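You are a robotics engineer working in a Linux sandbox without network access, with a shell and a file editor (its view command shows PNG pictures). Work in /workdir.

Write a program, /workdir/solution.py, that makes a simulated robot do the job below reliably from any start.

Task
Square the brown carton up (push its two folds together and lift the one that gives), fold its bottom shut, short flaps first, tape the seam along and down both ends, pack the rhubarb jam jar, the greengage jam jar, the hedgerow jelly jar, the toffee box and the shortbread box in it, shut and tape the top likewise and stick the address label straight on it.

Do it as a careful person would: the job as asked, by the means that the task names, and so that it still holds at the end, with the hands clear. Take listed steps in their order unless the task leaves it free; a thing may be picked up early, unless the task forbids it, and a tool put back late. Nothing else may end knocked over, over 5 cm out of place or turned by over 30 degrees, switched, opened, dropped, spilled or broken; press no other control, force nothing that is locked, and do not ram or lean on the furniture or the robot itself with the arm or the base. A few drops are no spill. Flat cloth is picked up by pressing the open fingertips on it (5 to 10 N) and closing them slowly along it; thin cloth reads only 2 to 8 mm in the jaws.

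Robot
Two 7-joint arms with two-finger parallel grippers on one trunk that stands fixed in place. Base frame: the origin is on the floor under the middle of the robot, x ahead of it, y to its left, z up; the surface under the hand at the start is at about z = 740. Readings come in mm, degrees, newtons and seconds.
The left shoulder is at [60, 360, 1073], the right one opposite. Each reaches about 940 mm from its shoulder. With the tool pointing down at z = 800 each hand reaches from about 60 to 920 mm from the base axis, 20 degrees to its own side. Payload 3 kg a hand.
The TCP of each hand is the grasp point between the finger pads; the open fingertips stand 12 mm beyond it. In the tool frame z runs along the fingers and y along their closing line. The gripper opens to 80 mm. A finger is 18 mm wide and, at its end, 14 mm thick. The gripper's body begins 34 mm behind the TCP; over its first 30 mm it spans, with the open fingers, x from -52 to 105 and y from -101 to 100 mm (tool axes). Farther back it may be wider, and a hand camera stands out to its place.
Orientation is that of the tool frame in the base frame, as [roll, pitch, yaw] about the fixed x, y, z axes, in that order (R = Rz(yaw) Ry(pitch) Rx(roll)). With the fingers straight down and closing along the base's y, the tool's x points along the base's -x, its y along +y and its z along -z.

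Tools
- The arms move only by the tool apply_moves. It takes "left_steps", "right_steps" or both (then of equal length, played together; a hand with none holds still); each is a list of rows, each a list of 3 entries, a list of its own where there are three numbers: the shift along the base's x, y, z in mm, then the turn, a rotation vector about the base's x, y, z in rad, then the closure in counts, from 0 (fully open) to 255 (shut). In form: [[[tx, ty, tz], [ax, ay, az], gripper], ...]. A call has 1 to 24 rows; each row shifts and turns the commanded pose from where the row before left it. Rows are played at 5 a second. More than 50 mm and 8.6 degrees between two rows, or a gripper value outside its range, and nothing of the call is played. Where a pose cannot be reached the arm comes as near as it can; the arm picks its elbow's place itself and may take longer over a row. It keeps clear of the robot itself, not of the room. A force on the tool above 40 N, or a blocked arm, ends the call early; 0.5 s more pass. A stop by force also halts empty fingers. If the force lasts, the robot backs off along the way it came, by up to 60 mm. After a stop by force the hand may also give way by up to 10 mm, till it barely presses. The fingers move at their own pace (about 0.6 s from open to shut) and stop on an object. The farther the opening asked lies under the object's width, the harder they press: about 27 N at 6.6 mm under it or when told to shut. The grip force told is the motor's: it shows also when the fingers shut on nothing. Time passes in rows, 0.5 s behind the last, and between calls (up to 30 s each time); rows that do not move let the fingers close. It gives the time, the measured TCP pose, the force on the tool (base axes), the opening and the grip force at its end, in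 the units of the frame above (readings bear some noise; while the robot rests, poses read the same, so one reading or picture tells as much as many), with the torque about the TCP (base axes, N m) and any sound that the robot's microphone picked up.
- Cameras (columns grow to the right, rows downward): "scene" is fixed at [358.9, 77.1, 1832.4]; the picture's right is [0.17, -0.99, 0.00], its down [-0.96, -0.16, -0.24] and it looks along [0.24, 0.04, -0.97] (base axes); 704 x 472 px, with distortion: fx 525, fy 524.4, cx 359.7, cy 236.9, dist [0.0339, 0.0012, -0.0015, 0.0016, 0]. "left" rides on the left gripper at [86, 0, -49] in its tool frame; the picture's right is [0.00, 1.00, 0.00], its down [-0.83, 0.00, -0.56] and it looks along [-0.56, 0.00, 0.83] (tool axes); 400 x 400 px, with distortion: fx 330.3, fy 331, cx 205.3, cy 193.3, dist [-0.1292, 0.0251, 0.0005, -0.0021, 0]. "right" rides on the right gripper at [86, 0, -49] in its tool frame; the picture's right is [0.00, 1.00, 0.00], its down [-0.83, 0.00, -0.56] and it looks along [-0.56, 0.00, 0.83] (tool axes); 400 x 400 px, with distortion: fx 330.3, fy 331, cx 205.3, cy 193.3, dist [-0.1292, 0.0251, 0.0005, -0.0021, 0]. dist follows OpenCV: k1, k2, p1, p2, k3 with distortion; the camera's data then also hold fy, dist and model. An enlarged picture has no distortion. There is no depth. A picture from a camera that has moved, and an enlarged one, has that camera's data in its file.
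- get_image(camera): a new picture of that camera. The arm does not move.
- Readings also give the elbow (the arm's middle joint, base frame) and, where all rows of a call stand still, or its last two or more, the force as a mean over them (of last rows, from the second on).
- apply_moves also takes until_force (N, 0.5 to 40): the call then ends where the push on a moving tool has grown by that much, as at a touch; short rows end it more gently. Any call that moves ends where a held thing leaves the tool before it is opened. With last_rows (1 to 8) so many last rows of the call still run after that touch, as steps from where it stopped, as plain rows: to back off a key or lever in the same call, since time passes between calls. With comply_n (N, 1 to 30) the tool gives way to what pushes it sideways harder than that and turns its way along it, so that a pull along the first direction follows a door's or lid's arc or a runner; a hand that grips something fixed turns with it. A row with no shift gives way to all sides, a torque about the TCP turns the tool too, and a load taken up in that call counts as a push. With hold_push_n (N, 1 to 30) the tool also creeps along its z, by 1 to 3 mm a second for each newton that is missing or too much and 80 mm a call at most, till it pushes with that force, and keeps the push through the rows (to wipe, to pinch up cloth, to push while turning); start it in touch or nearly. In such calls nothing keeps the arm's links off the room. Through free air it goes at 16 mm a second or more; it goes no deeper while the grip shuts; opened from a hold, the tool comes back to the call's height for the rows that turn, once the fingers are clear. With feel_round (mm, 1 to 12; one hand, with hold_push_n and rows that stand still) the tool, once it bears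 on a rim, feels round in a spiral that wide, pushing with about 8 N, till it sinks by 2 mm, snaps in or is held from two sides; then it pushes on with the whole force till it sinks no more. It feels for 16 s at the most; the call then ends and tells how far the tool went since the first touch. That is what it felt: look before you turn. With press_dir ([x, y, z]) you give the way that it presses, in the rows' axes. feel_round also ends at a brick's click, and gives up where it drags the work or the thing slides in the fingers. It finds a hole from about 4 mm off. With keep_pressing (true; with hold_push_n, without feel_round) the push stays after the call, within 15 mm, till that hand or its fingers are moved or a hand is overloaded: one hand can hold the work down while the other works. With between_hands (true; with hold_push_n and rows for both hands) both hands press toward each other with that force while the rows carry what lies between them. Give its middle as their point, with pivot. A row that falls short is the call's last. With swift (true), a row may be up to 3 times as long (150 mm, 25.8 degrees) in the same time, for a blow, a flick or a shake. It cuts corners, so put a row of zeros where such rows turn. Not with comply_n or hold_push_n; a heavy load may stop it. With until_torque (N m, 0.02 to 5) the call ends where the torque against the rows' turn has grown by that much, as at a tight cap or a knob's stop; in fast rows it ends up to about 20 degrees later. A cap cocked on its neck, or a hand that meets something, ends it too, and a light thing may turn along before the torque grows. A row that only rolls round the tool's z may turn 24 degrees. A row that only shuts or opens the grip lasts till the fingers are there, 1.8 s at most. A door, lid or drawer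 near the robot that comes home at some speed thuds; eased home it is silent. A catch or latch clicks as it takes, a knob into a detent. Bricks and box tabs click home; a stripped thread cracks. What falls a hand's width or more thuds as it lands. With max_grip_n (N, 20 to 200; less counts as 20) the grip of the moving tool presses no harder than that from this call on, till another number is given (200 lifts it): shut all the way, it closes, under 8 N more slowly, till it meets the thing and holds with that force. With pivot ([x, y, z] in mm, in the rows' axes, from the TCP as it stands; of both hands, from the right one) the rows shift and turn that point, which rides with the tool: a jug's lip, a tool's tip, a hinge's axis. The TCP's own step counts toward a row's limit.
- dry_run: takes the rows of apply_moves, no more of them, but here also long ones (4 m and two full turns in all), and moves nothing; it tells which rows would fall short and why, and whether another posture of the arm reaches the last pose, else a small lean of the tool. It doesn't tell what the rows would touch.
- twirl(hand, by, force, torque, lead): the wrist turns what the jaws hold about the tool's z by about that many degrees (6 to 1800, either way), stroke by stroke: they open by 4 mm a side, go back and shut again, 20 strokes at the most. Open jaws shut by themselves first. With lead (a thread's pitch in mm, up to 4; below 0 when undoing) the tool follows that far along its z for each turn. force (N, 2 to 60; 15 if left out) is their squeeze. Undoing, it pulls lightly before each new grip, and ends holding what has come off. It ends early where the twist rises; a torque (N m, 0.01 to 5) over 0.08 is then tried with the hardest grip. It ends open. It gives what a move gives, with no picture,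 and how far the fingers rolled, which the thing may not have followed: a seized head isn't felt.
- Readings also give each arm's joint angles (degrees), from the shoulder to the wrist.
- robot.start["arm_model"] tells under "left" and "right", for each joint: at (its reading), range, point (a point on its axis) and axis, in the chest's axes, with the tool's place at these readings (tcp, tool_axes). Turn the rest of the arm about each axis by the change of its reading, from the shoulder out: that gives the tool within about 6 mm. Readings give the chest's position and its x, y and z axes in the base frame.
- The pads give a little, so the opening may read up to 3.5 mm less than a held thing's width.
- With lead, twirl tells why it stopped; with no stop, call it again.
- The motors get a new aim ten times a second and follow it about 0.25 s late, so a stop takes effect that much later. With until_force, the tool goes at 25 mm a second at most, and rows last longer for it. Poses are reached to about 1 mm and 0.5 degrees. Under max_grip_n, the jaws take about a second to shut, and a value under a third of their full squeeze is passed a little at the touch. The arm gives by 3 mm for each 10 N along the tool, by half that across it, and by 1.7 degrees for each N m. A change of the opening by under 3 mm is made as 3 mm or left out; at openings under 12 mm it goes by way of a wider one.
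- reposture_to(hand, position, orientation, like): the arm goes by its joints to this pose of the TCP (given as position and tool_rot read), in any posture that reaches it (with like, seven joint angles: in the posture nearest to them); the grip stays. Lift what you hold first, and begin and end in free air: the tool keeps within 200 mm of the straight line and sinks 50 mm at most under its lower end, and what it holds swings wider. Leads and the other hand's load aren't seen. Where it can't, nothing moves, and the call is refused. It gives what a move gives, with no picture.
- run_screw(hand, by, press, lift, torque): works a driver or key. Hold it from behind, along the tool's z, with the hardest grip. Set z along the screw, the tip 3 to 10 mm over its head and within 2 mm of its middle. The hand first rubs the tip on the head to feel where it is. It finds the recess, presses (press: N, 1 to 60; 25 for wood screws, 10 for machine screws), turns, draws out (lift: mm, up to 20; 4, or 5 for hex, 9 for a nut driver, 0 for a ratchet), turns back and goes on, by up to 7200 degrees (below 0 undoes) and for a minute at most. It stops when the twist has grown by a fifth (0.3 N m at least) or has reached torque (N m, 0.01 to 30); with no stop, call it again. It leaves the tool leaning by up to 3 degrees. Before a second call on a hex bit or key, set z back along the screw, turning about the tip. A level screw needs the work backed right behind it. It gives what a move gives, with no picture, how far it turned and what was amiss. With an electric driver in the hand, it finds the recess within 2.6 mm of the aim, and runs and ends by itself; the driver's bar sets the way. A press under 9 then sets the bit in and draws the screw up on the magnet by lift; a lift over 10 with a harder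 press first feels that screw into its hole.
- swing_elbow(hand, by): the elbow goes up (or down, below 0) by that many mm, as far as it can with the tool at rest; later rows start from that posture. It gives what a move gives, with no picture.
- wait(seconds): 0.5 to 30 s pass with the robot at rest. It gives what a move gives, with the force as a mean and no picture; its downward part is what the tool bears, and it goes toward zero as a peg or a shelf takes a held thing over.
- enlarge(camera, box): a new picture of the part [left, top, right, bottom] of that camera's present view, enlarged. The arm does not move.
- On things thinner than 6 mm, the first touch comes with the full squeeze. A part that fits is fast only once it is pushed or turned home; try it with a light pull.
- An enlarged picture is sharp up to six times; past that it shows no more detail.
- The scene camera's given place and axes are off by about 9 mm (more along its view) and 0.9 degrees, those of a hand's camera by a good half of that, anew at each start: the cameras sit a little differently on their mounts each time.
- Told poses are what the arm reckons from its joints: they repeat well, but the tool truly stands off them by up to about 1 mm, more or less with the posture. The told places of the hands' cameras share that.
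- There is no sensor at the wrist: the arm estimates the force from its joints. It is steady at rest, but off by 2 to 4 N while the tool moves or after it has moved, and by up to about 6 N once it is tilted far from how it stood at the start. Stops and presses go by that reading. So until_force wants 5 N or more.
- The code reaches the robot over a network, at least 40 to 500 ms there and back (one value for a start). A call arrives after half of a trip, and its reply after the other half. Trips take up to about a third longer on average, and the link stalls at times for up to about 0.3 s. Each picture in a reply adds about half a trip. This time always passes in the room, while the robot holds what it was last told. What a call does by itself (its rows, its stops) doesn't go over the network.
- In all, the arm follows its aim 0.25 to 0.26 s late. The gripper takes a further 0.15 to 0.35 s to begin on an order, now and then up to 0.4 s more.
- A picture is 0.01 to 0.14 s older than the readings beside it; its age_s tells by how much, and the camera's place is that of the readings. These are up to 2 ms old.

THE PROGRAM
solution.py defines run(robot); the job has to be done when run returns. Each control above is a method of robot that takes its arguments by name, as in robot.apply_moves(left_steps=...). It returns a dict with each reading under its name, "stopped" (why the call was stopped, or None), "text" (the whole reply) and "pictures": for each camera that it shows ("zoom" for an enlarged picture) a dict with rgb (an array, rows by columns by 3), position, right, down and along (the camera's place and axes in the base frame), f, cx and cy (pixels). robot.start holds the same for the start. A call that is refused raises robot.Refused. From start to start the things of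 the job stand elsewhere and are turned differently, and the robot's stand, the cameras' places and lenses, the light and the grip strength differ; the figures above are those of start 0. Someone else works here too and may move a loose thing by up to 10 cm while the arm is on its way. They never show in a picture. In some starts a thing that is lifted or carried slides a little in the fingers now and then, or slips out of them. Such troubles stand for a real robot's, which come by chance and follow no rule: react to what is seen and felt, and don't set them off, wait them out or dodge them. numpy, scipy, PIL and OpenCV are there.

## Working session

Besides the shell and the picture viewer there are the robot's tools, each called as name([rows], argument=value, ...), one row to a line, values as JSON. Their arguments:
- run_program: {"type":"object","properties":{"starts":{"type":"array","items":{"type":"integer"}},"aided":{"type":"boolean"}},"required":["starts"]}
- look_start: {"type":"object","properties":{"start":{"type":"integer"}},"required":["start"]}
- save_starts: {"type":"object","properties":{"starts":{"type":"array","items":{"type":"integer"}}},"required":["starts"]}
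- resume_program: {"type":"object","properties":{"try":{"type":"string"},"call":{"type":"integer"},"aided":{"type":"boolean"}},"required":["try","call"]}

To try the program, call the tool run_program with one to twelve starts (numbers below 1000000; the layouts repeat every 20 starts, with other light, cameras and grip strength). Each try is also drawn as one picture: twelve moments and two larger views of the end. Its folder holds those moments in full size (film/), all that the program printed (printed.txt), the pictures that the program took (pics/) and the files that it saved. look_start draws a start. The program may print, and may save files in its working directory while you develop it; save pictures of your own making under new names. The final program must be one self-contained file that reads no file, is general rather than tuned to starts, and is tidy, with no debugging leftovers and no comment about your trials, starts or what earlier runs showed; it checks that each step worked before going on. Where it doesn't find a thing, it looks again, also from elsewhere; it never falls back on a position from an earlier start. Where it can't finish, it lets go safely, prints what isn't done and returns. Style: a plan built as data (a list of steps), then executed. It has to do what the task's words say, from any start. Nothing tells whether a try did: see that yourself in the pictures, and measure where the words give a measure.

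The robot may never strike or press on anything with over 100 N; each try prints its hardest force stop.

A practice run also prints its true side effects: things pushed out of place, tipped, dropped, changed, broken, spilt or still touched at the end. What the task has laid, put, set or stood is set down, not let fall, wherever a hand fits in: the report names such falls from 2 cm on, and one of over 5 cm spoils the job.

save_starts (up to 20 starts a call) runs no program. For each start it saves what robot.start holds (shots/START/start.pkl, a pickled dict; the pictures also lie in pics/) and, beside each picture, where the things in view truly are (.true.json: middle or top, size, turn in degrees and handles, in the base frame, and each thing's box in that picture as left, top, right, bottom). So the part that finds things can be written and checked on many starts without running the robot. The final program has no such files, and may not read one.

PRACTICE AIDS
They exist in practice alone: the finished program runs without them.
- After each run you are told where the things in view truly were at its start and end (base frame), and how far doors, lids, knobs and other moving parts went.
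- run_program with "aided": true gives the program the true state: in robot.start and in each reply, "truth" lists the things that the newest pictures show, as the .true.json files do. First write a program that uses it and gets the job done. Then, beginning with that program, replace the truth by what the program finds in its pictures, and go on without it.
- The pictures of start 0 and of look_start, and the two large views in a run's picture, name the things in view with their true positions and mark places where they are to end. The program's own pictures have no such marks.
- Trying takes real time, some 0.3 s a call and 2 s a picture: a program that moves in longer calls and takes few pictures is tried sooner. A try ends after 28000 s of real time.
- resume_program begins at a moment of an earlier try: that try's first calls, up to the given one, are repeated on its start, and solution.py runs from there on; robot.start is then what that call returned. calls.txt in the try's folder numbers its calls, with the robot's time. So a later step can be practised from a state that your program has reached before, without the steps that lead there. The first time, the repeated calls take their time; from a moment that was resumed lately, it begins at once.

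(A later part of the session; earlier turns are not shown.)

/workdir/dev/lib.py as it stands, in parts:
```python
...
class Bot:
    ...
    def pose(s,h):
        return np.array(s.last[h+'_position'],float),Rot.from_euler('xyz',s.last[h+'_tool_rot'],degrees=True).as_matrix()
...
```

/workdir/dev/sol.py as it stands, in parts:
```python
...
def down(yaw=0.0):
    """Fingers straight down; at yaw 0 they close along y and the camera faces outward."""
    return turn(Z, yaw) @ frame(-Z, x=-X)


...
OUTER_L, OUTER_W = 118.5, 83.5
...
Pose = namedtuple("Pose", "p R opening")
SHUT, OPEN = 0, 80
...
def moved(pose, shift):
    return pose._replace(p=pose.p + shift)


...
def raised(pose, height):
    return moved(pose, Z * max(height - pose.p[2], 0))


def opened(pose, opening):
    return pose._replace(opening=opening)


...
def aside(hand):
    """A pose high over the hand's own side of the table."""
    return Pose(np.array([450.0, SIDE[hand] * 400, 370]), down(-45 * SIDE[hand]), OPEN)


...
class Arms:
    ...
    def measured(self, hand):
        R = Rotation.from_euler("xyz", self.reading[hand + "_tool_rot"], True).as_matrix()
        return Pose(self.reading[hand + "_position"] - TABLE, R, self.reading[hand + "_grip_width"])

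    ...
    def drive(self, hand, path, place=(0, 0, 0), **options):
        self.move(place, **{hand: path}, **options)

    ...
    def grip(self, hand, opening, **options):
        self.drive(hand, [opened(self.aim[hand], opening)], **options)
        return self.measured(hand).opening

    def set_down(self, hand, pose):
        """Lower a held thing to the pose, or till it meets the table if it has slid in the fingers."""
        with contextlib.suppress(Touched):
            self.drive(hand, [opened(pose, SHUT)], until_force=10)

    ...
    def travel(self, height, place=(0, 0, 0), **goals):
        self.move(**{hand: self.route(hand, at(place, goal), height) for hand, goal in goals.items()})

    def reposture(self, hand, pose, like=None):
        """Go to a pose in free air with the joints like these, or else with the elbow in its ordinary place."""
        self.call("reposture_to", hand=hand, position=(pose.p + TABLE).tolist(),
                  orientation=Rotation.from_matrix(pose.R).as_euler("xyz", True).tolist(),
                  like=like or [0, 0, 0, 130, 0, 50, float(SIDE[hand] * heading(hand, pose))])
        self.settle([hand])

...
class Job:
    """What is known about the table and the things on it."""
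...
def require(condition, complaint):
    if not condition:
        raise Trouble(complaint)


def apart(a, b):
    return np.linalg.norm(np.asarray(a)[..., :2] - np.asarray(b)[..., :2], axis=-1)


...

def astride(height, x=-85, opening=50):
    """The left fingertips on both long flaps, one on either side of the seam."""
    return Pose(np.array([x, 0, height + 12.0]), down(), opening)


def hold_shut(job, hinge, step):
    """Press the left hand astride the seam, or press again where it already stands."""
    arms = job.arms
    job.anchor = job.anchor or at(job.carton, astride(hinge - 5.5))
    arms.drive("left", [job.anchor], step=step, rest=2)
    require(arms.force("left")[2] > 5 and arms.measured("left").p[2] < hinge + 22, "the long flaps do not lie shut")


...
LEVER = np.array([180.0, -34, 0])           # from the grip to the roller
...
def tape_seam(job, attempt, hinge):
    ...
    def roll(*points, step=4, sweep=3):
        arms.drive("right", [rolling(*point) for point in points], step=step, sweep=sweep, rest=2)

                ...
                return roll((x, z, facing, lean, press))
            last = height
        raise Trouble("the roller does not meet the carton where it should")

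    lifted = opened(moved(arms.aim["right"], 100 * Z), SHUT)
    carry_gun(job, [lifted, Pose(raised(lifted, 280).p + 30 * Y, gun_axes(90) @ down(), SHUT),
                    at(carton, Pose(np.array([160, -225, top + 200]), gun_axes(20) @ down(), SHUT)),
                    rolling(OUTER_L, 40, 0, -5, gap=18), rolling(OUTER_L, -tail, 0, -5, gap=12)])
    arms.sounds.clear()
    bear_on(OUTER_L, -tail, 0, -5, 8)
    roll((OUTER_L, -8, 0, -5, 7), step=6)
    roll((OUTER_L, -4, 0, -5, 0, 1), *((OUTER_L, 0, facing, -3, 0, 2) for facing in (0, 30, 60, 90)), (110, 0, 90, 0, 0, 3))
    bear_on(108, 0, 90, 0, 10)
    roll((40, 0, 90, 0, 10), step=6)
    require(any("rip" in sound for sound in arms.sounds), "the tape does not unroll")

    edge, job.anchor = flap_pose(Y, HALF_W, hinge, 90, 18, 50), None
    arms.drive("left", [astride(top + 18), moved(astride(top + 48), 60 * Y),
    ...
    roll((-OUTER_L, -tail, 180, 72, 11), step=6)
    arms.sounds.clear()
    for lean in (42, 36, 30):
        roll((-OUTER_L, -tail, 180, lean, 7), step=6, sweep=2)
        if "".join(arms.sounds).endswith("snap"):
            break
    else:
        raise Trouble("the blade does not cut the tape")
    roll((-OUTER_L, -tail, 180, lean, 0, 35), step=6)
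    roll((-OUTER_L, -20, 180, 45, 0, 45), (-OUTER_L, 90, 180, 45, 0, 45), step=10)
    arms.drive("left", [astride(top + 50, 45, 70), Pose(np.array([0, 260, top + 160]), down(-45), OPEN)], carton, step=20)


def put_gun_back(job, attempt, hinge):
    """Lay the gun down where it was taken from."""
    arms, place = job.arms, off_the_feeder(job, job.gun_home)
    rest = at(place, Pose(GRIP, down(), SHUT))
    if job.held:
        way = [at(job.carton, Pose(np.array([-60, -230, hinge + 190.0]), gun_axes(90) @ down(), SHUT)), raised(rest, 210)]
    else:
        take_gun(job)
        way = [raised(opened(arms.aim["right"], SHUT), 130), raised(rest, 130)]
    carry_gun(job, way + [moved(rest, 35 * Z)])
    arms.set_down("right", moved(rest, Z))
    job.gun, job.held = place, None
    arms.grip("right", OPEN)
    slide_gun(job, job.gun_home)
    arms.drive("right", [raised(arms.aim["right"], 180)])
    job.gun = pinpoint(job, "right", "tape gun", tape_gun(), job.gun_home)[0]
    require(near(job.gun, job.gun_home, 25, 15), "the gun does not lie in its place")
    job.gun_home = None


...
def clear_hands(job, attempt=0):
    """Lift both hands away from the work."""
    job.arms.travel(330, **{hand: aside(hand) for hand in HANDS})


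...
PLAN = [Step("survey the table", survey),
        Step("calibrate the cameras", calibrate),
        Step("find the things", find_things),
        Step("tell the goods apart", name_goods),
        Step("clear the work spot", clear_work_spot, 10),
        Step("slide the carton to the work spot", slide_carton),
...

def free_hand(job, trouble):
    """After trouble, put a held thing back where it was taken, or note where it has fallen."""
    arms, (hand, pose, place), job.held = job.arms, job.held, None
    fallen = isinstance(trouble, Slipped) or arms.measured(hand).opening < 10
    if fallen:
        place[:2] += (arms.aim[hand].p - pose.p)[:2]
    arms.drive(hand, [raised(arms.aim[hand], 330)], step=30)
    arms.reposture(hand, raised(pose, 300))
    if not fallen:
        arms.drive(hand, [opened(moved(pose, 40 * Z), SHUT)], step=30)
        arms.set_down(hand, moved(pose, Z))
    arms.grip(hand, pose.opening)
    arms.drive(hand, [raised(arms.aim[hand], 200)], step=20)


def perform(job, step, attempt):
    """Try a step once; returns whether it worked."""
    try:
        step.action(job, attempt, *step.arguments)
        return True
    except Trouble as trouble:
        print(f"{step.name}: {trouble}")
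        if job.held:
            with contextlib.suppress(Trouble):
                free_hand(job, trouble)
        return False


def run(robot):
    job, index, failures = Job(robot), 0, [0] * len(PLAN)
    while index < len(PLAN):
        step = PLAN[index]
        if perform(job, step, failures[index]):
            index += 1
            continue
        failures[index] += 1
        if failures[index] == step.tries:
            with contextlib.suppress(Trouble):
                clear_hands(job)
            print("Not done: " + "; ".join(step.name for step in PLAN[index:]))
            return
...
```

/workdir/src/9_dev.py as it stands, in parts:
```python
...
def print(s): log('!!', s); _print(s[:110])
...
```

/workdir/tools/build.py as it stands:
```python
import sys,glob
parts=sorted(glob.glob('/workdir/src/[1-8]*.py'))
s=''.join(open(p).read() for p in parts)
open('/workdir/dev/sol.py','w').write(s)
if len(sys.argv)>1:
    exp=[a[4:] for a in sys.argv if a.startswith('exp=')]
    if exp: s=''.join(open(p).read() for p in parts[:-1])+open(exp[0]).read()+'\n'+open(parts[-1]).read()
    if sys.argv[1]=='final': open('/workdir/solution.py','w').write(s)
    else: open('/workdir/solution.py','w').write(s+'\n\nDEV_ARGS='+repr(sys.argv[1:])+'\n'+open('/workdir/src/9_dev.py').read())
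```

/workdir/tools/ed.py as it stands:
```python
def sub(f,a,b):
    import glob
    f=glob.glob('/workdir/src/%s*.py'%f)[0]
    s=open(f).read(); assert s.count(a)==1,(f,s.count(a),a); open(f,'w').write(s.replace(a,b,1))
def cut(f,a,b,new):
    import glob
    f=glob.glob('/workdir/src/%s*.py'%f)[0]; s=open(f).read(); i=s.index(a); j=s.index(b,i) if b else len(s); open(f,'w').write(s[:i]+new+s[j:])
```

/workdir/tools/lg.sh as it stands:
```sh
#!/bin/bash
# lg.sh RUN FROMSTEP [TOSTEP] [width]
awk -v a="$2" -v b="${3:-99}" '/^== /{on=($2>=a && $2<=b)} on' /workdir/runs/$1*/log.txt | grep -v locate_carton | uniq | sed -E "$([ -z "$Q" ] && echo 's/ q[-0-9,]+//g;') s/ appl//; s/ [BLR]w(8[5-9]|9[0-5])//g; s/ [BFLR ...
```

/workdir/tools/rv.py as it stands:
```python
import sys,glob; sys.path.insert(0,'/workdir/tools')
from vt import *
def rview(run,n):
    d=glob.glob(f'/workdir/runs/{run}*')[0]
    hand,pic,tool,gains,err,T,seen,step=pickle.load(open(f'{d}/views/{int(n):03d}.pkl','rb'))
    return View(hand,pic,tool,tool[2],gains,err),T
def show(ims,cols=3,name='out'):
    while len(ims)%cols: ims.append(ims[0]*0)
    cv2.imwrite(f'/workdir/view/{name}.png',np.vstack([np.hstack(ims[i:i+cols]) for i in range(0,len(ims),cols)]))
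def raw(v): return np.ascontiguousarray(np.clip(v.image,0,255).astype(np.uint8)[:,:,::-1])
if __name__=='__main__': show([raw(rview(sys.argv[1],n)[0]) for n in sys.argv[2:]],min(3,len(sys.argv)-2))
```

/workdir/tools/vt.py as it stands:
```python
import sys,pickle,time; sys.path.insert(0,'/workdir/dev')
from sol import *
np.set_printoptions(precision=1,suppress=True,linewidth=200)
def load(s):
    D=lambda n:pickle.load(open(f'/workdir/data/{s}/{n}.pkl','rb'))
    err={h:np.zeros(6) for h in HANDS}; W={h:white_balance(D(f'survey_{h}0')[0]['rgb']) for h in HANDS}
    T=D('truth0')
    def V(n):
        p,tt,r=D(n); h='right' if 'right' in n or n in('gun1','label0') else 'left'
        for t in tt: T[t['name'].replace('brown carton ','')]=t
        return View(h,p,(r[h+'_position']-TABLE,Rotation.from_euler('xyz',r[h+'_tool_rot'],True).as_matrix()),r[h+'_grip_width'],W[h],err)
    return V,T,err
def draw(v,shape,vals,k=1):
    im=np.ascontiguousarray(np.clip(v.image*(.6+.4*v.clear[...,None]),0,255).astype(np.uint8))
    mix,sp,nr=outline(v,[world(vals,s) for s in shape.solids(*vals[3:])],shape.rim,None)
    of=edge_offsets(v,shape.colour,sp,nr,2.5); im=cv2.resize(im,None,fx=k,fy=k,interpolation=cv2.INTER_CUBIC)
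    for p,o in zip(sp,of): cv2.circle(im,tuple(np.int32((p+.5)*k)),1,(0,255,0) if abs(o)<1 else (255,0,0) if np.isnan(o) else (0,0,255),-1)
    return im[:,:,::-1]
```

```bash
cd /workdir; cat tools/sm.sh; tools/lg.sh 070_start53 6 7 200 | grep -vE "^ fit" | head -40; tools/lg.sh 070_start49 23 24 250 | cut -c1-260
```

```text
#!/bin/bash
# summary of runs
for d in /workdir/runs/$1*; do echo "$(basename $d): $(tail -n 400 $d/log.txt | grep '^==' | tail -1)"; grep -E "^==|^!!|snap|thud|crack" $d/log.txt | awk '/^==/{s=$2;next} /^!!/{print "  ["s"]",substr($0,4,90);next} {match($0,/heard[^]]*/); h=substr($0,RSTART+7,RLENGTH-8); if(!(h=="snap" && $2~/tape_seam/)) print "  ["s"]",$1,$2,h}'; done
== 6 square the carton up @109 t=222 
110 break_open:1044 |l 500,220,112 F-1,-0,2 w55 |r 499,-164,120 F-1,-0,-0 w80 (500,84,742 y-90.0 t0) Bw178 
111 break_open:1045 |l 499,217,16 F0,0,1 w55 |r 499,-162,25 F-2,2,1 w80 (500,84,742 y-90.0 t0) Bw178 
112 break_open:1046 |l 500,208,13 F-1,21,4 w55 |r 501,-152,22 F-1,-20,1 w80 (500,85,742 y-90.0 t0) Bw178 
113 break_open:1050 |l 499,218,13 F-1,25,1 w55 |r 501,-131,113 F-0,-26,6 w80 (500,97,769 y-90.0 t13) Bw178 
114 break_open:1053 |l 500,208,13 F-2,33,6 w55 |r 500,-151,22 F-0,-32,1 w80 (500,85,742 y-90.0 t0) Bw178 Lw2 Rw2 
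115 break_open:1050 |l 499,218,13 F-2,23,0 w55 |r 501,-131,113 F-1,-24,5 w80 (499,97,769 y-90.0 t13) Bw178 
116 break_open:1053 |l 500,208,13 F0,31,3 w55 |r 501,-151,22 F-1,-31,2 w80 (500,85,742 y-90.0 t0) Bw177 Lw3 Rw3 
117 break_open:1050 |l 500,211,13 F1,4,-1 w55 |r 499,-122,111 F-0,-5,1 w80 (499,86,744 y-90.0 t0) Bw144 Lw36 Rw36 
118 raise_walls:1060 |l 499,215,16 F-0,2,1 w55 |r 499,-4,176 F-2,-3,-1 w80 (499,83,746 y-90.0 t2) 
119 raise_walls:1062 |l 499,216,26 F-0,1,0 w55 (500,84,742 y-90.0 t0) 
120 raise_walls:1064 |l 499,137,26 F0,2,1 w55 |r 500,-83,177 F-1,-1,0 w80 (500,5,742 y-90.0 t0) 
121 raise_walls:1065 |r 500,-78,171 F-3,-6,12 w80 (500,6,742 y-90.0 t0) 
122 raise_walls:1066 |l 499,276,272 F-0,-0,2 w55 (500,6,742 y-90.0 t0) 
123 overbend:1552 |r 499,-78,225 F-1,0,0 w80 (498,80,742 y-90.0 t0) Bw144 Lw36 Rw36 
!! square the carton up: the carton does not stay square
 est [497.9 83.3 -0.1]
== 6 square the carton up @130 t=284 AGAIN
131 square_up:1090 |l 398,249,394 F-0,0,1 w80 |r 397,-237,394 F-0,0,1 w80 (498,80,742 y-90.0 t0) Bw144 Lw36 Rw36 
139 square_up:1100 |l 498,222,74 F0,-1,1 w55 |r 498,-144,174 F-1,0,2 w80 (498,80,742 y-90.0 t0) Bw144 Lw36 Rw36 
140 square_up:1101 |l 498,222,14 F0,-0,0 w55 |r 497,-144,113 F-1,1,2 w80 (498,80,742 y-90.0 t0) Bw144 Lw36 Rw36 
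141 raise_walls:1060 |l 498,209,16 F-1,0,1 w55 |r 497,-11,178 F-1,-2,1 w80 (499,77,742 y-90.0 t0) 
142 raise_walls:1062 |l 499,210,26 F0,1,1 w55 (499,78,742 y-90.0 t0) 
143 raise_walls:1064 |l 498,136,26 F-1,2,2 w55 |r 498,-85,178 F-2,-0,0 w80 (499,5,742 y-90.0 t0) 
144 raise_walls:1065 |r 498,-80,171 F-4,-4,10 w80 (499,5,742 y-90.0 t0) 
145 raise_walls:1066 |l 498,274,273 F0,-1,1 w55 (499,5,742 y-90.0 t0) 
146 overbend:1075 |r 497,32,142 F-1,0,2 w80 (499,6,742 y-90.0 t0) Bw50 Lw130 Rw130 
147 overbend:1077 wait (499,6,742 y-90.0 t0) Bw50 Lw130 Rw130 
148 overbend:1078 |r 497,-97,192 F-1,-0,-0 w80 (499,6,742 y-90.0 t0) Bw100 Lw80 Rw80 
 est [498. -2.9 0.1]
== 7 stand it bottom up @155 t=366 
156 turn_over:1128 |l 498,196,320 F-0,-1,2 w50 |r 499,-202,320 F0,1,-0 w50 (499,6,742 y-90.0 t0) Bw100 Lw80 Rw80 
157 turn_over:1130 |l 497,145,140 F-1,1,2 w50 |r 499,-151,140 F-1,1,2 w50 (499,9,742 y-90.0 t0) Bw98 Lw82 Rw82 
158 turn_over:1131 |l 498,129,120 F-0,9,2 w50 |r 499,-135,120 F-1,-9,2 w50 (500,9,742 y-90.0 t0) Bw96 Lw84 Rw84 
159 turn_over:1132 |l 498,129,134 F-0,10,1 w50 |r 499,-135,135 F-1,-10,2 w50 (499,9,756 y-90.0 t0) 
160 turn_over:1133 |l 533,127,144 F0,11,2 w50 |r 535,-134,145 F0,-10,1 w50 (417,-3,883 y-90.0 t90) 
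161 turn_over:1134 |l 534,127,132 F0,12,9 w50 |r 534,-134,132 F0,-9,7 w50 (418,-3,871 y-90.0 t90) 
162 turn_over:1135 |l 533,133,150 F-0,0,2 w50 |r 534,-139,150 F-0,-0,1 w50 (417,-3,871 y-90.0 t90) 
163 turn_over:1136 |l 533,168,300 F0,1,1 w50 |r 534,-174,301 F0,-0,1 w50 (417,-3,871 y-90.0 t90) 
164 turn_over:1137 |l 498,194,320 F-0,0,2 w80 |r 500,-200,320 F0,0,-1 w80 (417,-3,871 y-90.0 t90) 
== 23 tape the top @396 t=963 
397 hold_shut:1218 |l 460,105,117 F-3,4,16 w50 (543,184,792 y1.0 t90) Bt90 Ft90 Lt90 
 fit card [545. 104.1 -0.7 90. 90. 90. 90. ] -> [545.5 102.1 1.3 85.6 72.8 126. 89.7] [79 63]
 fit card [545. 96.1 -0.7 90. 90. 90. 90. ] -> [545.5 102.1 1.3 85.4 84.8 126. 89.7] [77 64]
 flaps (90, 90, 90, 90) [0. 0. 0. 0.]
405 take_gun:1363 |r 547,-267,180 F-1,1,2 w80 (543,184,792 y1.0 t90) Bt90 Ft90 Lt90 
 fit red [ 592.8 -256.9 -12.8] -> [ 589.1 -259.2 -12.3] [73]
407 grip_handle:1339 |r 550,-266,75 F-2,1,1 w80 (543,184,792 y1.0 t90) Bt90 Ft90 Lt90 
408 grip_handle:1340 |r 550,-266,29 F-2,-0,1 w80 (543,184,792 y1.0 t90) Bt90 Ft90 Lt90 
409 grip_handle:1341 |r 549,-266,30 F-2,0,1 w22 <red -39,17,1 t0> (543,184,792 y1.0 t90) Bt90 Ft90 Lt90 
410 carry_gun:1377 |r 604,-196,288 F-4,2,-3 w22 <red -39,17,1 t90> (543,184,792 y1.0 t90) Bt90 Ft90 Lt90 
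411 carry_gun:1377 |r 738,107,233 F-3,4,-3 w22 <red -39,17,2 t90> (543,184,792 y1.0 t90) Bt90 Ft90 Lt90 
412 bear_on:1408 |r 730,107,234 F-1,4,-3 w22 <red -39,16,2 t90> (543,184,792 y1.0 t90) Bt90 Ft90 Lt90 
413 bear_on:1408 |r 727,107,234 F-1,4,-3 w22 <red -39,17,1 t90> (543,184,792 y1.0 t90) Bt90 Ft90 Lt90 
414 bear_on:1408 |r 723,107,234 F2,3,-3 w22 <red -39,17,1 t90> (543,184,792 y1.0 t90) Bt90 Ft90 Lt90 
415 bear_on:1413 |r 718,106,237 F4,4,-4 w22 <red -39,17,2 t90> (543,184,792 y1.0 t90) Bt90 Ft90 Lt90 ['heard: rip'] 
416 tape_seam:1423 |r 720,106,275 F3,3,-5 w22 <red -39,17,1 t90> (543,184,792 y1.0 t90) Bt90 Ft90 Lt90 ['heard: rip'] 
417 tape_seam:1424 |r 691,106,300 F-2,2,-3 w22 <red -40,17,1 t90> (543,184,792 y1.0 t90) Bt90 Ft90 Lt90 
418 bear_on:1408 |r 689,106,301 F-2,2,-4 w22 <red -39,17,1 t90> (543,184,792 y1.0 t90) Bt90 Ft90 Lt90 
419 bear_on:1408 |r 689,106,297 F-3,1,-2 w22 <red -39,16,1 t90> (543,184,792 y1.0 t90) Bt90 Ft90 Lt90 
420 bear_on:1408 |r 689,106,297 F-3,1,7 w22 <red -39,17,2 t90> (543,184,792 y1.0 t90) Bt90 Ft90 Lt90 ['heard: rip'] 
421 bear_on:1413 |r 691,106,297 F-4,1,8 w22 <red -39,17,1 t90> (543,184,792 y1.0 t90) Bt90 Ft90 Lt90 
422 tape_seam:1426 |r 623,106,297 F-0,3,8 w22 <red -39,17,1 t90> (543,184,792 y1.0 t90) Bt90 Ft90 Lt90 ['heard: rip, rip'] 
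423 tape_seam:1430 |l 528,199,161 F1,1,0 w80 (543,184,792 y1.0 t90) Bt90 Ft90 Lt90 Rt90 
424 tape_seam:1430 |l 544,173,124 F0,2,1 w80 (543,184,792 y1.0 t90) Bt90 Ft90 Lt90 Rt90 
425 tape_seam:1433 |l 545,174,119 F1,2,18 w80 (543,184,792 y1.0 t90) Bt90 Ft90 Lt90 Rt90 
426 tape_seam:1435 |r 443,101,285 F-1,3,14 w22 <red -38,18,1 t90> (543,184,792 y1.0 t90) Bt90 Ft90 Lt90 Rt90 ['heard: rip, rip, rip'] 
427 tape_seam:1435 |r 296,95,226 F-3,2,1 w22 <red -38,18,1 t90> (543,184,792 y1.0 t90) Bt90 Ft90 Lt90 Rt90 ['heard: rip, rip, rip'] 
428 tape_seam:1436 |r 246,95,174 F-2,1,-3 w22 <red -39,17,1 t90> (543,184,792 y1.0 t90) Bt90 Ft90 Lt90 Rt90 
429 tape_seam:1438 |l 591,102,123 F1,-0,0 w70 (543,184,792 y1.0 t90) Bt90 Ft90 Lt90 Rt90 
430 tape_seam:1439 |l 591,102,117 F-6,3,17 w70 (543,184,792 y1.0 t90) Bt90 Ft90 Lt90 Rt90 
431 bear_on:1408 |r 246,95,174 F-2,1,-4 w22 <red -39,17,1 t90> (543,184,792 y1.0 t90) Bt90 Ft90 Lt90 Rt90 
432 bear_on:1408 |r 250,95,174 F-4,1,-3 w22 <red -39,17,1 t90> (543,184,792 y1.0 t90) Bt90 Ft90 Lt90 Rt90 
433 bear_on:1408 |r 252,95,174 F-8,1,-2 w22 <red -38,18,1 t90> (543,184,792 y1.0 t90) Bt90 Ft90 Lt90 Rt90 ['heard: rip'] 
434 bear_on:1413 |r 254,95,178 F-10,0,-3 w22 <red -38,17,1 t90> (545,184,792 y1.0 t90) Bt90 Ft90 Lt90 Rt90 
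435 tape_seam:1441 |r 260,95,152 F-12,3,-2 w22 <red -39,17,0 t90> (545,184,792 y1.0 t90) Bt90 Ft90 Lt90 Rt90 ['heard: rip'] 
436 tape_seam:1444 |r 329,96,218 F-9,4,-4 w22 <red -39,16,2 t90> (545,184,792 y1.0 t90) Bt90 Ft90 Lt90 Rt90 ['heard: snap, rip, snap, rip, snap, rip, snap, rip'] 
437 tape_seam:1444 |r 342,97,225 F-12,4,-2 w22 <red -39,15,1 t90> (545,184,792 y1.0 t90) Bt90 Ft90 Lt90 Rt90 ['right hand out of reach, approached as far as the arm can: row 4 (row 4: the arm would meet the other arm; short by 4.0 mm and 1.0 degrees)
!! tape the top: a hand fell short of its aim
438 free_hand:1599 |r 342,97,225 F-12,4,-2 w22 <red -39,15,1 t90> (545,184,792 y1.0 t90) Bt90 Ft90 Lt90 Rt90 ['right hand out of reach, approached as far as the arm can: row 1 (row 1: the arm would meet the other arm; short by 26.0 mm and 0.0 degrees
 est [545.5 102.1 1.3]
== 23 tape the top @438 t=1056 AGAIN
 moved red tape gun 444,-73,1109 -> 433,-130,769 t0 seen 443
 fit card [545.5 102.1 1.3 90. 90. 90. 90. ] -> [552.7 100.4 1.2 84.1 90. 83.2 87. ] [73 23]
 fit card [569.5 86.1 11.3 90. 90. 90. 90. ] -> [556. 98.8 5. 84.1 87.6 86.6 64.9] [44 53]
 fit card [545.5 102.1 1.3 90. 90. 90. 90. ] -> [571.2 99.8 5.4 126. 80.4 126. 83. ] [24 84 66 69]
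 fit card [577.5 94.1 6.3 90. 90. 90. 90. ] -> [571.5 99.9 5.4 84.1 85. 126. 83.7] [26 87 70 72]
452 tape_seam:1387 |l 487,92,201 F1,0,1 w50 |r 599,-199,331 F-1,2,1 w80 (563,182,792 y5.0 t90) Bt90 Ft90 Lt90 Rt90 
453 hold_shut:1218 |l 488,92,116 F-4,4,15 w49 (563,182,792 y5.0 t90) Bt90 Ft90 Lt90 Rt90 
454 hold_shut:1218 |l 488,92,116 F-4,4,15 w49 (563,182,792 y5.0 t90) Bt90 Ft90 Lt90 Rt90 
 fit card [571.5 99.9 5.4 90. 90. 90. 90. ] -> [571.6 100.1 5.6 85.2 82.1 93.4 83.4] [70 57]
 fit card [571.5 91.9 5.4 90. 90. 90. 90. ] -> [571.6 100.1 5.6 85.2 84.6 93.4 84.1] [71 57]
 flaps (90, 90, 90, 90) [0. 0. 0. 0.]
462 take_gun:1363 |r 549,-267,180 F0,1,0 w80 (563,182,792 y5.0 t90) Bt90 Ft90 Lt90 Rt90 
464 pinpoint:720 |r 498,-313,368 F-1,0,-2 w80 (563,182,792 y5.0 t90) Bt90 Ft90 Lt90 Rt90 
 fit red [ 429.4 -129.6 72. ] -> [ 433.5 -131.7 74.2] [83]
466 take_gun:1363 |r 438,-172,180 F-1,0,1 w80 (563,182,792 y5.0 t90) Bt90 Ft90 Lt90 Rt90 
 fit red [ 433.5 -140.7 68.2] -> [ 434.2 -134.2 73.7] [60]
468 grip_handle:1339 |r 438,-174,75 F-1,2,2 w80 (563,182,792 y5.0 t90) Bt90 Ft90 Lt90 
469 grip_handle:1340 |r 438,-175,30 F0,0,1 w80 (563,182,792 y5.0 t90) Bt90 Ft90 Lt90 
470 grip_handle:1341 |r 438,-174,30 F-0,-1,3 w22 <red -42,18,1 t0> (563,182,792 y5.0 t90) Bt90 Ft90 Lt90 
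471 carry_gun:1377 |r 464,-141,282 F-4,3,-3 w22 <red -42,17,2 t90> (563,182,792 y5.0 t90) Bt90 Ft90 Lt90 
472 carry_gun:1377 |r 762,119,234 F-3,3,-2 w22 <red -43,17,2 t90> (563,182,792 y5.0 t90) Bt90 Ft90 Lt90 
473 bear_on:1408 |r 754,119,234 F-1,2,-3 w22 <red -42,17,1 t90> (563,182,792 y5.0 t90) Bt90 Ft90 Lt90 
474 bear_on:1408 |r 751,117,233 F-0,3,-3 w22 <red -42,17,1 t90> (563,182,792 y5.0 t90) Bt90 Ft90 Lt90 
475 bear_on:1408 |r 747,117,234 F1,4,-3 w22 <red -42,17,1 t90> (563,182,792 y5.0 t90) Bt90 Ft90 Lt90 ['heard: rip'] 
476 bear_on:1413 |r 741,116,236 F2,4,-4 w22 <red -43,18,2 t90> (563,182,792 y5.0 t90) Bt90 Ft90 Lt90 
477 tape_seam:1423 |r 742,117,274 F1,1,-4 w22 <red -42,17,2 t90> (563,181,792 y5.0 t90) Bt90 Ft90 Lt90 ['heard: rip'] 
478 tape_seam:1424 |r 714,115,300 F-2,3,1 w22 <red -42,17,2 t90> (563,181,792 y5.0 t90) Bt90 Ft90 Lt90 ['heard: rip'] 
479 bear_on:1408 |r 712,114,300 F-3,3,-2 w22 <red -42,17,1 t90> (563,181,792 y5.0 t90) Bt90 Ft90 Lt90 
480 bear_on:1408 |r 712,114,300 F-2,3,4 w22 <red -42,17,1 t90> (563,181,792 y5.0 t90) Bt90 Ft90 Lt90 
481 bear_on:1413 |r 714,115,300 F-4,1,6 w22 <red -43,17,2 t90> (563,181,792 y5.0 t90) Bt90 Ft90 Lt90 
482 tape_seam:1426 |r 646,109,300 F-2,3,7 w22 <red -42,17,1 t90> (563,181,792 y5.0 t90) Bt90 Ft90 Lt90 ['heard: rip, rip'] 
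483 tape_seam:1430 |l 548,198,160 F0,3,0 w80 (563,181,792 y5.0 t90) Bt90 Ft90 Lt90 Rt90 
484 tape_seam:1430 |l 565,174,123 F1,2,2 w80 (563,181,792 y5.0 t90) Bt90 Ft90 Lt90 Rt90 
485 tape_seam:1433 |l 566,174,119 F0,2,17 w80 (563,182,792 y5.0 t90) Bt90 Ft90 Lt90 Rt90 
486 tape_seam:1435 |r 464,92,286 F-0,2,12 w22 <red -42,18,1 t90> (563,181,792 y5.0 t90) Bt90 Ft90 Lt90 Rt90 ['heard: rip, rip'] 
487 tape_seam:1435 |r 316,78,226 F-2,3,2 w22 <red -41,18,1 t90> (563,182,792 y5.0 t90) Bt90 Ft90 Lt90 Rt90 ['heard: rip, rip'] 
488 tape_seam:1436 |r 266,73,171 F-3,3,-2 w22 <red -41,17,1 t90> (563,182,792 y5.0 t90) Bt90 Ft90 Lt90 Rt90 ['heard: rip'] 
489 tape_seam:1438 |l 618,107,123 F1,1,-0 w70 (563,181,792 y5.0 t90) Bt90 Ft90 Lt90 Rt90 
490 tape_seam:1439 |l 617,106,117 F-6,3,17 w70 (563,181,792 y5.0 t90) Bt90 Ft90 Lt90 Rt90 
491 bear_on:1408 |r 266,73,172 F-3,4,-2 w22 <red -41,17,1 t90> (563,181,792 y5.0 t90) Bt90 Ft90 Lt90 Rt90 
492 bear_on:1408 |r 270,73,171 F-4,3,-2 w22 <red -42,17,1 t90> (563,181,792 y5.0 t90) Bt90 Ft90 Lt90 Rt90 
493 bear_on:1408 |r 274,73,171 F-4,3,-2 w22 <red -42,17,1 t90> (563,181,792 y5.0 t90) Bt90 Ft90 Lt90 Rt90 
494 bear_on:1408 |r 275,74,171 F-8,2,-3 w22 <red -42,17,1 t90> (563,181,792 y5.0 t90) Bt90 Ft90 Lt90 Rt90 ['heard: rip'] 
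495 bear_on:1413 |r 276,74,176 F-7,2,-5 w22 <red -42,17,1 t90> (563,181,792 y5.0 t90) Bt90 Ft90 Lt90 Rt90 
496 tape_seam:1441 |r 280,75,150 F-8,2,-1 w22 <red -41,17,1 t90> (564,181,792 y5.0 t90) Bt90 Ft90 Lt90 Rt90 ['heard: rip'] 
497 tape_seam:1444 |r 349,81,219 F-10,0,-3 w22 <red -42,17,1 t90> (564,181,792 y5.0 t90) Bt90 Ft90 Lt90 Rt90 ['heard: snap, rip, snap, rip, snap'] 
498 tape_seam:1449 |r 307,77,216 F-2,2,-3 w22 <red -42,17,1 t90> (564,181,792 y5.0 t90) Bt90 Ft90 Lt90 Rt90 
499 tape_seam:1450 |r 289,76,347 F-4,-1,-4 w22 <red -42,17,1 t90> (564,181,792 y5.0 t90) Bt90 Ft90 Lt90 Rt90 
500 tape_seam:1451 |l 546,361,266 F1,-0,0 w80 (564,181,792 y5.0 t90) Bt90 Ft90 Lt90 Rt90 
 est [571.6 100.1 5.6]
== 24 put the tape gun back @500 t=1194 
501 carry_gun:1377 |r 544,-240,224 F-0,2,-2 w22 <red -42,18,1 t17> (564,181,792 y5.0 t90) Bt90 Ft90 Lt90 Rt90 
502 carry_gun:1377 |r 547,-265,62 F-1,-1,-4 w22 <red -41,17,2 t1> (564,181,792 y5.0 t90) Bt90 Ft90 Lt90 Rt90 
503 set_down:581 |r 547,-265,30 F0,-1,2 w22 <red -42,18,1 t0> (564,181,792 y5.0 t90) Bt90 Ft90 Lt90 Rt90 
504 put_gun_back:1466 |r 547,-265,30 F-0,-0,1 w80 (564,181,792 y5.0 t90) Bt90 Ft90 Lt90 Rt90 
505 put_gun_back:1468 |r 547,-266,178 F-1,2,-1 w80 (564,181,792 y5.0 t90) Bt90 Ft90 Lt90 Rt90 
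 fit red [ 580.1 -259.2 -18.3] -> [ 588.9 -258.6 -11.9] [74]
 est [571.6 100.1 5.6]
```

```bash
cd /workdir; grep -E "^43[678] " runs/070_start49/log.txt | cut -c1-700; grep -h "snap" runs/06[1-9]*/log.txt runs/070*/log.txt | grep -o "^[0-9]* [a-z_]*:[0-9]* appl |r [0-9,]*\|heard[^]]*" | paste - - | cut -c1-140
```

```text
436 tape_seam:1444 appl |r 329,96,218 F-9,4,-4 w22 q9,12,35,148,129,70,-29 <red  -39,16,2 t90> (545,184,792 y1.0 t90) Bt90 Bw91 Ft90 Lt90 Rb90 Rt90 Rw89 ['heard: snap, rip, snap, rip, snap, rip, snap, rip'] 
437 tape_seam:1444 appl |r 342,97,225 F-12,4,-2 w22 q8,12,35,146,127,69,-22 <red  -39,15,1 t90> (545,184,792 y1.0 t90) Bt90 Bw91 Ft90 Lt90 Rb90 Rt90 Rw89 ['right hand out of reach, approached as far as the arm can: row 4 (row 4: the arm would meet the other arm; short by 4.0 mm and 1.0 degrees)'] 
438 free_hand:1599 appl |r 342,97,225 F-12,4,-2 w22 q8,12,35,146,127,69,-22 <red  -39,15,1 t90> (545,184,792 y1.0 t90) Bt90 Bw91 Ft90 Lt90 Rb90 Rt90 Rw89 ['right hand out of reach, approached as far as the arm can: row 1 (row 1: the arm would meet the other arm; short by 26.0 mm and 0.0 degrees)'] 
201 tape_seam:1343 appl |r 350,127,287	heard: snap'
384 tape_seam:1324 appl |r 716,143,272	heard: rip, snap, rip, rip'
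401 tape_seam:1340 appl |r 258,63,140	heard: rip, snap, rip'
402 tape_seam:1343 appl |r 327,75,209	heard: rip, snap'
214 tape_seam:1343 appl |r 322,118,288	heard: snap'
heard: snap'	heard: snap'
384 tape_seam:1343 appl |r 357,92,287	heard: snap'
558 tape_seam:1324 appl |r 722,138,273	heard: snap, rip, rip'
576 tape_seam:1340 appl |r 272,40,140	heard: rip, snap, rip'
577 tape_seam:1343 appl |r 341,54,206	heard: rip, rip, snap'
238 tape_seam:1385 appl |r 321,120,287	heard: snap', 'stops so far: 1, the hardest at 42 N'
441 tape_seam:1385 appl |r 320,103,216	heard: snap, rip, snap, rip, snap', 'stops so far: 1, the hardest at 42 N'
198 tape_seam:1385 appl |r 319,118,288	heard: snap'
401 tape_seam:1385 appl |r 329,101,217	heard: snap, rip, snap'
216 tape_seam:1385 appl |r 287,122,285	heard: snap'
430 tape_seam:1385 appl |r 289,110,217	heard: snap, rip, snap, rip, snap'
208 tape_seam:1404 appl |r 324,76,288	heard: snap'
404 tape_seam:1404 appl |r 324,72,216	heard: snap, rip, snap, rip, snap'
209 tape_seam:1404 appl |r 315,142,287	heard: snap'
415 tape_seam:1404 appl |r 323,127,214	heard: snap, rip, snap'
240 tape_seam:1444 appl |r 325,115,287	heard: snap'
436 tape_seam:1444 appl |r 329,96,218	heard: snap, rip, snap, rip, snap, rip, snap, rip'
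497 tape_seam:1444 appl |r 349,81,219	heard: snap, rip, snap, rip, snap'
250 tape_seam:1444 appl |r 286,119,286	heard: snap'
457 tape_seam:1444 appl |r 274,112,219	heard: snap'
```

```bash
cd /workdir; grep -E "^(439|44[0-9]) " runs/070_start49/log.txt | cut -c1-330; rm -f view/out.png; python3 - <<'E'
import sys; sys.path.insert(0,'/workdir/tools')
from rv import *
ims=[]
for f in sorted(glob.glob('/workdir/runs/070_start49/views/*.pkl')):
    n=int(f[-7:-4])
    if 439<=n<=452: ims.append(raw(rview('070_start49',n)[0])); print(n)
show(ims[:4],2)
E
```

```text
439 locate_carton:745 appl |l 590,102,217 F1,-1,-2 w70 q30,15,-5,117,2,48,26 |r 345,97,225 F-5,4,-4 w22 q8,12,35,146,127,70,-23 <red  -39,16,1 t90> (551,184,792 y1.0 t90) Bt90 Bw91 Ft90 Lt90 Lw89 Rt90 Rw89  
440 locate_carton:748 repo |l 444,320,364 F1,0,-0 w70 q3,-33,-0,147,10,62,-67 (551,184,792 y1.0 t90) Bt90 Bw91 Fb90 Ft90 Lb90 Lt90 Lw89  
441 locate_carton:749 appl |l 444,320,364 F1,0,-0 w80 q3,-33,-0,147,10,62,-67 (551,184,792 y1.0 t90) Bt90 Bw91 Fb90 Ft90 Lb90 Lt90 Lw89  
443 locate_carton:748 repo |r 444,-116,364 F-1,1,-5 w22 q15,-23,14,139,13,56,-43 <red  -39,18,2 t8> (563,182,792 y5.0 t90) Bt90 Bw91 Fb90 Ft90 Lb90 Lt90 Lw89 Rt90  
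444 locate_carton:749 appl |r 444,-116,364 F-1,-0,-0 w80 q16,-22,14,139,14,56,-43 (563,182,792 y5.0 t90) Bt90 Bw91 Fb90 Ft90 Lb90 Lt90 Lw89 Rt90 ['heard: thud'] 
446 locate_carton:748 repo |l 608,334,364 F0,1,-0 w80 q1,0,-1,113,10,70,-109 (563,182,792 y5.0 t90) Bt90 Bw91 Fb90 Ft90 Lt90 Lw89 Rt90 Rw89  
447 locate_carton:749 appl |l 608,334,364 F0,0,-1 w80 q1,0,-1,113,10,70,-109 (563,182,792 y5.0 t90) Bt90 Bw91 Fb90 Ft90 Lt90 Lw89 Rt90 Rw89  
449 locate_carton:748 repo |r 608,-130,364 F-2,2,-0 w80 q14,6,6,106,10,67,-89 (563,182,792 y5.0 t90) Bb90 Bt90 Bw91 Ft90 Lt90 Lw89 Rt90 Rw89  
442
445
448
451
```

View /workdir/view/out.png

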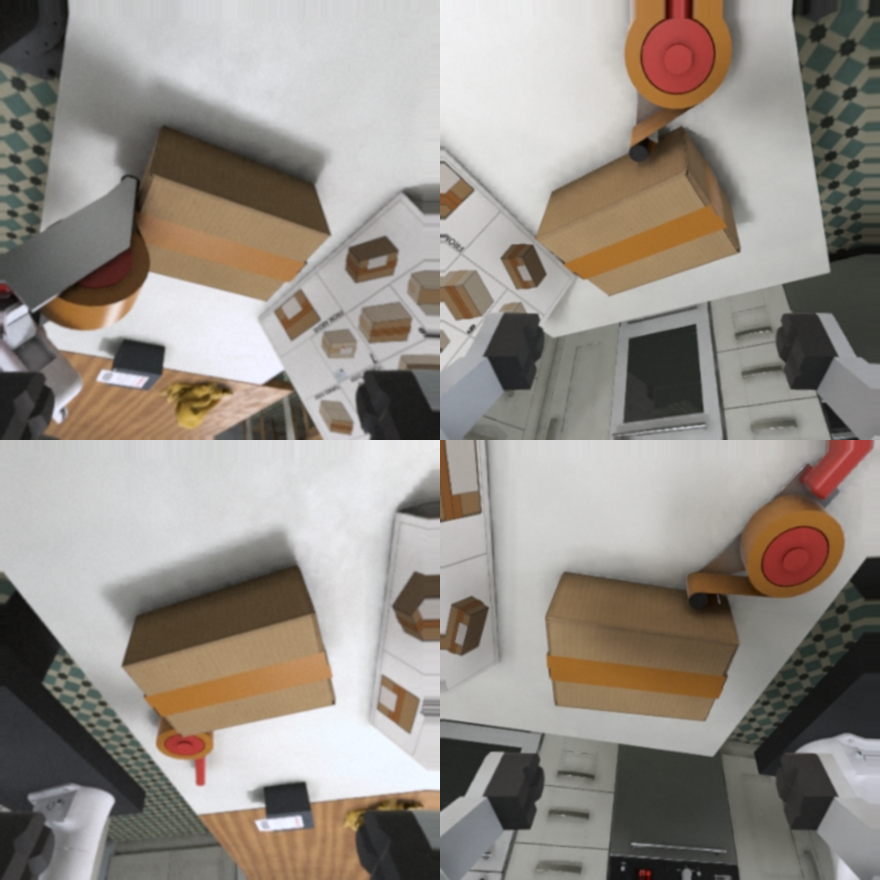

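```bash
cd /workdir; python3 - <<'E'
import sys; sys.path.insert(0,'tools')
from ed import *
cut('60','def astride','def hold_shut','''def astride(height, x=-85, opening=50):
    """The left fingertips on both long flaps, one on either side of the seam, the camera toward the nearer end."""
    return Pose(np.array([x, 0, height + 12.0]), down(0 if x < 0 else -180), opening)


''')
cut('70','''    arms.sounds.clear()
    for lean in (42''','''    roll((-OUTER_L, -tail, 180, lean, 0, 35)''','''    cut = False
    for lean in (42, 36, 30):
        arms.sounds.clear()
        roll((-OUTER_L, -tail, 180, lean, 7), step=6, sweep=2)
        heard = "".join(arms.sounds)
        cut |= "snap" in heard
        if cut and not heard.endswith("rip"):
            break
    require(cut, "the blade does not cut the tape")
''')
sub('70','''def put_gun_back''','''def withdraw_gun(job):
    """Take the gun away from the carton; the left hand makes way unless it has to keep the flaps shut."""
    arms, hand = job.arms, job.arms.aim["right"]
    if apart(hand.p, job.held.pose.p) > 60:
        hand = moved(hand, [25 * np.sign(hand.p[0] - job.carton[0]), 0, 10])
        arms.drive("right", [hand], step=8)
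    if not job.anchor:
        arms.travel(300, left=aside("left"))
    hand = raised(hand, 240 - (hand.R @ down() @ LEVER)[2])
    arms.drive("right", [hand, moved(hand, min(job.carton[1] - 230 - hand.p[1], 0) * Y)], step=20)


def put_gun_back''')
cut('80','def free_hand',None,'''def free_hand(job, trouble):
    """After trouble, put a held thing back where it was taken, or note where it has fallen."""
    arms, (hand, pose, place) = job.arms, job.held
    if isinstance(trouble, Slipped) or arms.measured(hand).opening < 10:
        place[:2] += (arms.aim[hand].p - pose.p)[:2]
        job.held = None
    elif hand == "right":
        withdraw_gun(job)
    arms.drive(hand, [raised(arms.aim[hand], 330)], step=30)
    arms.reposture(hand, raised(pose, 300))
    if job.held:
        arms.drive(hand, [opened(moved(pose, 40 * Z), SHUT)], step=30)
        arms.set_down(hand, moved(pose, Z))
        job.held = None
    arms.grip(hand, pose.opening)
    arms.drive(hand, [raised(arms.aim[hand], 200)], step=20)


def perform(job, step, attempt):
    """Try a step once; returns whether it worked."""
    try:
        step.action(job, attempt, *step.arguments)
        return True
    except Trouble as trouble:
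        print(f"{step.name}: {trouble}")
        for _ in range(3):
            if job.held:
                with contextlib.suppress(Trouble):
                    free_hand(job, trouble)
        return False


def give_up(job, steps):
    """Set down what is still held, lift the hands away and tell which steps are left."""
    with contextlib.suppress(Trouble):
        if job.held:
            hand, here = job.held.hand, job.arms.aim[job.held.hand]
            job.arms.set_down(hand, moved(here, (job.held.pose.p - here.p) * Z))
            job.arms.grip(hand, job.held.pose.opening)
        clear_hands(job)
    print("Not done: " + "; ".join(step.name for step in steps))


def run(robot):
    job, index, failures = Job(robot), 0, [0] * len(PLAN)
    while index < len(PLAN):
        step = PLAN[index]
        if perform(job, step, failures[index]):
            index += 1
            continue
        failures[index] += 1
        if failures[index] == step.tries or job.held:
            return give_up(job, PLAN[index:])
        index -= step.back
    print("The carton is packed, taped and labelled.")
''')
E
cat tools/smoke.py; cat tools/mock.py; grep -n "def " dev/kin.py
```

```text
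import sys,os,runpy,pickle; sys.path.insert(0,'/workdir/tools'); os.makedirs('/tmp/smoke',exist_ok=True); os.chdir('/tmp/smoke')
import mock
m=mock.Mock(); m.start['clock']=0; rd=m.read
def read():
    r=rd(); r.update(clock=0,**{h+k:v for h in('left','right') for k,v in(('_joint angles',[0]),('_grasp_force',0))}); return r
m.read=read
def gi(camera): print('smoke ok'); os._exit(0)
m.get_image=gi
runpy.run_path('/workdir/solution.py')['run'](m)
import sys; sys.path.insert(0,'/workdir/dev')
import warnings; warnings.simplefilter('ignore')
import types, traceback, collections, re
sol=types.ModuleType('sol'); sys.modules['sol']=sol; exec(compile(re.sub(r'if last - height < 2','height = 11.5\n            if gap < 0',open('/workdir/dev/sol.py').read().replace('- HANDLE) > 3','- HANDLE) > 99')),'/workdir/dev/sol.py','exec'),sol.__dict__)
from sol import *
from kin import K, armdist
np.set_printoptions(precision=0,suppress=True,linewidth=200)
class Mock:
    class Refused(Exception): pass
    def __init__(s):
        s.P={h:[np.array([450.,SIDE[h]*400,1100]),down(),80] for h in HANDS}; s.q={h:K[h].ik(*s.P[h][:2],[0,0,0,130,0,50,0])[0] for h in HANDS}; s.start=s.read(); s.worst={}; s.n=0; s.hands=[]
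    def read(s):
        r={'stopped':None,'text':'heard: rip, snap','pictures':{}}
        for h,(p,R,w) in s.P.items(): r.update({h+'_position':(p).tolist(),h+'_tool_rot':Rotation.from_matrix(R).as_euler('xyz',True),h+'_grip_width':max(w,50),h+'_ft_force':[0,0,0]})
        return r
    def apply_moves(s,**kw):
        s.n+=1; rows={h:kw[h+'_steps'] for h in HANDS if h+'_steps' in kw}; fr=[f for f in traceback.extract_stack()[:-1] if f.name not in ('call','play','move','drive','both','grip','travel','roll')][-1]; key=f'{fr.name}:{fr.lineno}'
        for i in range(len(next(iter(rows.values())))):
            for h in rows:
                d,a,g=rows[h][i]; assert np.linalg.norm(d)<=50 and np.degrees(np.linalg.norm(a))<8.6
                s.P[h]=[s.P[h][0]+d,Rotation.from_rotvec(a).as_matrix()@s.P[h][1],80-g*80/255]
                q,e=K[h].ik(*s.P[h][:2],s.q[h],it=4,null=.02); s.q[h],e=K[h].ik(*s.P[h][:2],q,it=15)
                w=s.worst.setdefault(key,[0,999,None]); 
                if e>w[0]: w[0]=e; w[2]=(h,s.q[h].round())
            w[1]=min(w[1],armdist(s.q['left'],s.q['right'])[0][0])
        if 'v' in sys.argv and 'label' in key: print(key,s.q['right'].round(),(K['right'].fk(s.q['right'])[2][[3,5]]-TABLE).ravel())
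        return s.read()
    def reposture_to(s,hand,position,orientation,like):
        s.n+=1; s.P[hand][:2]=np.array(position),Rotation.from_euler('xyz',orientation,True).as_matrix(); s.q[hand],e=K[hand].ik(*s.P[hand][:2],like)
        if e>2: print('reposture fails',hand,position)
        return s.read()
    def wait(s,**k): s.n+=1; return s.read()
sol.require=lambda *a:None; sol.coverage=lambda *a:0
Arms.look=lambda s,h:None
PLAN[:]=[p for p in PLAN if p.action is not check_tape]
sol.search=lambda v,sh,spots,yaws=None:(np.r_[spots.mean(0),0 if yaws is None else np.mean(yaws)],1)
sol.fit=lambda v,sh,g,*a,**k:(np.array(g,float),np.ones(1))
sol.pinpoint=lambda job,hand,name,shape,last,free=None:(last,None)
def go(front,gun,label,leaf,first=5):
    m=Mock(); job=Job(m); job.gun=np.array(gun,float); job.label=np.array(label,float); job.leaflet=np.array([leaf,0,0.]); job.front=front
    src=open('/workdir/dev/sol.py').read(); a=src.index("    y = job.gun[1] + 424"); exec('if 1:\n'+src[a:src.index('\n\n',a)],{**globals(),'job':job})
    job.carton=job.squaring_spot.copy(); job.goods={g.name:np.array([400+70*i,job.squaring_spot[1]+380,0]) for i,g in enumerate(GOODS)}
    for st in PLAN[first:]: st.action(job,0,*st.arguments)
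    print(job.squaring_spot,job.taping_spot,m.n,'calls')
    for k,w in m.worst.items():
        if w[0]>2 or w[1]<50: print('  ',k,'err %.0f'%w[0],'arms',w[1],w[2] if w[0]>2 else '')
if __name__=='__main__':
    for a in [(408,(615,-311,-1),(685,-470,0),835),(458,(688,-203,-2),(735,-370,0),900),(258,(537,-342,1),(519,-527,0),735),(308,(578,-157,5),(546,-329,0),770),(458,(619,-373,5),(685,-520,0),900)]: go(*a)
5:def rv(a,t):
8:    def __init__(s,h):
11:    def fk(s,q):
17:    def jac(s,q):
19:    def ik(s,p,R,q,it=60,null=0.0,pref=None,margin=3):
33:    def margin(s,q): return np.min(np.minimum(q-s.rng[:,0],s.rng[:,1]-q))
39:def skeleton(h,q):
43:def armdist(ql,qr):
```

```bash
cd /workdir; python3 tools/build.py tries=3; sed -n 36,60p dev/kin.py; time timeout 550 python3 tools/mock.py 2>&1 | tail -50
```

```text
    np.set_printoptions(precision=1,suppress=True)
    for h in K:
        print(h,*K[h].fk([0,0,0,90,0,90,0]),sep='\n')
def skeleton(h,q):
    p,R,P,A=K[h].fk(q); w=p-R[:,2]*210
    sh=P[1]; el=P[3]; wr=P[5]
    return {'up':(sh,el),'fore':(el,wr),'w6':(wr-A[5]*40,wr+A[5]*40),'w7':(w-R[:,2]*50,p-R[:,2]*100),'body':(p-R[:,2]*65-R[:,1]*75,p-R[:,2]*65+R[:,1]*75)}
def armdist(ql,qr):
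    a,b=skeleton('left',ql),skeleton('right',qr); t=np.linspace(0,1,25)[:,None]; o=[]
    for n,(p,q) in a.items():
        for m,(r,s) in b.items():
            o.append((round(float(np.linalg.norm((p+(q-p)*t)[:,None]-(r+(s-r)*t)[None],axis=2).min())),n,m))
    return sorted(o)[:5]
Traceback (most recent call last):
  File "/workdir/tools/mock.py", line 48, in <module>
    for a in [(408,(615,-311,-1),(685,-470,0),835),(458,(688,-203,-2),(735,-370,0),900),(258,(537,-342,1),(519,-527,0),735),(308,(578,-157,5),(546,-329,0),770),(458,(619,-373,5),(685,-520,0),900)]: go(*a)
                                                                                                                                                                                                      ~~^^^^
  File "/workdir/tools/mock.py", line 43, in go
    for st in PLAN[first:]: st.action(job,0,*st.arguments)
                            ~~~~~~~~~^^^^^^^^^^^^^^^^^^^^^
  File "/workdir/dev/sol.py", line 1528, in peel_label
  File "/workdir/dev/sol.py", line 298, in share
    pixels = view.project(points)
             ^^^^^^^^^^^^
AttributeError: 'NoneType' object has no attribute 'project'
real	0m8.862s
user	0m8.980s
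sys	0m0.048s
```

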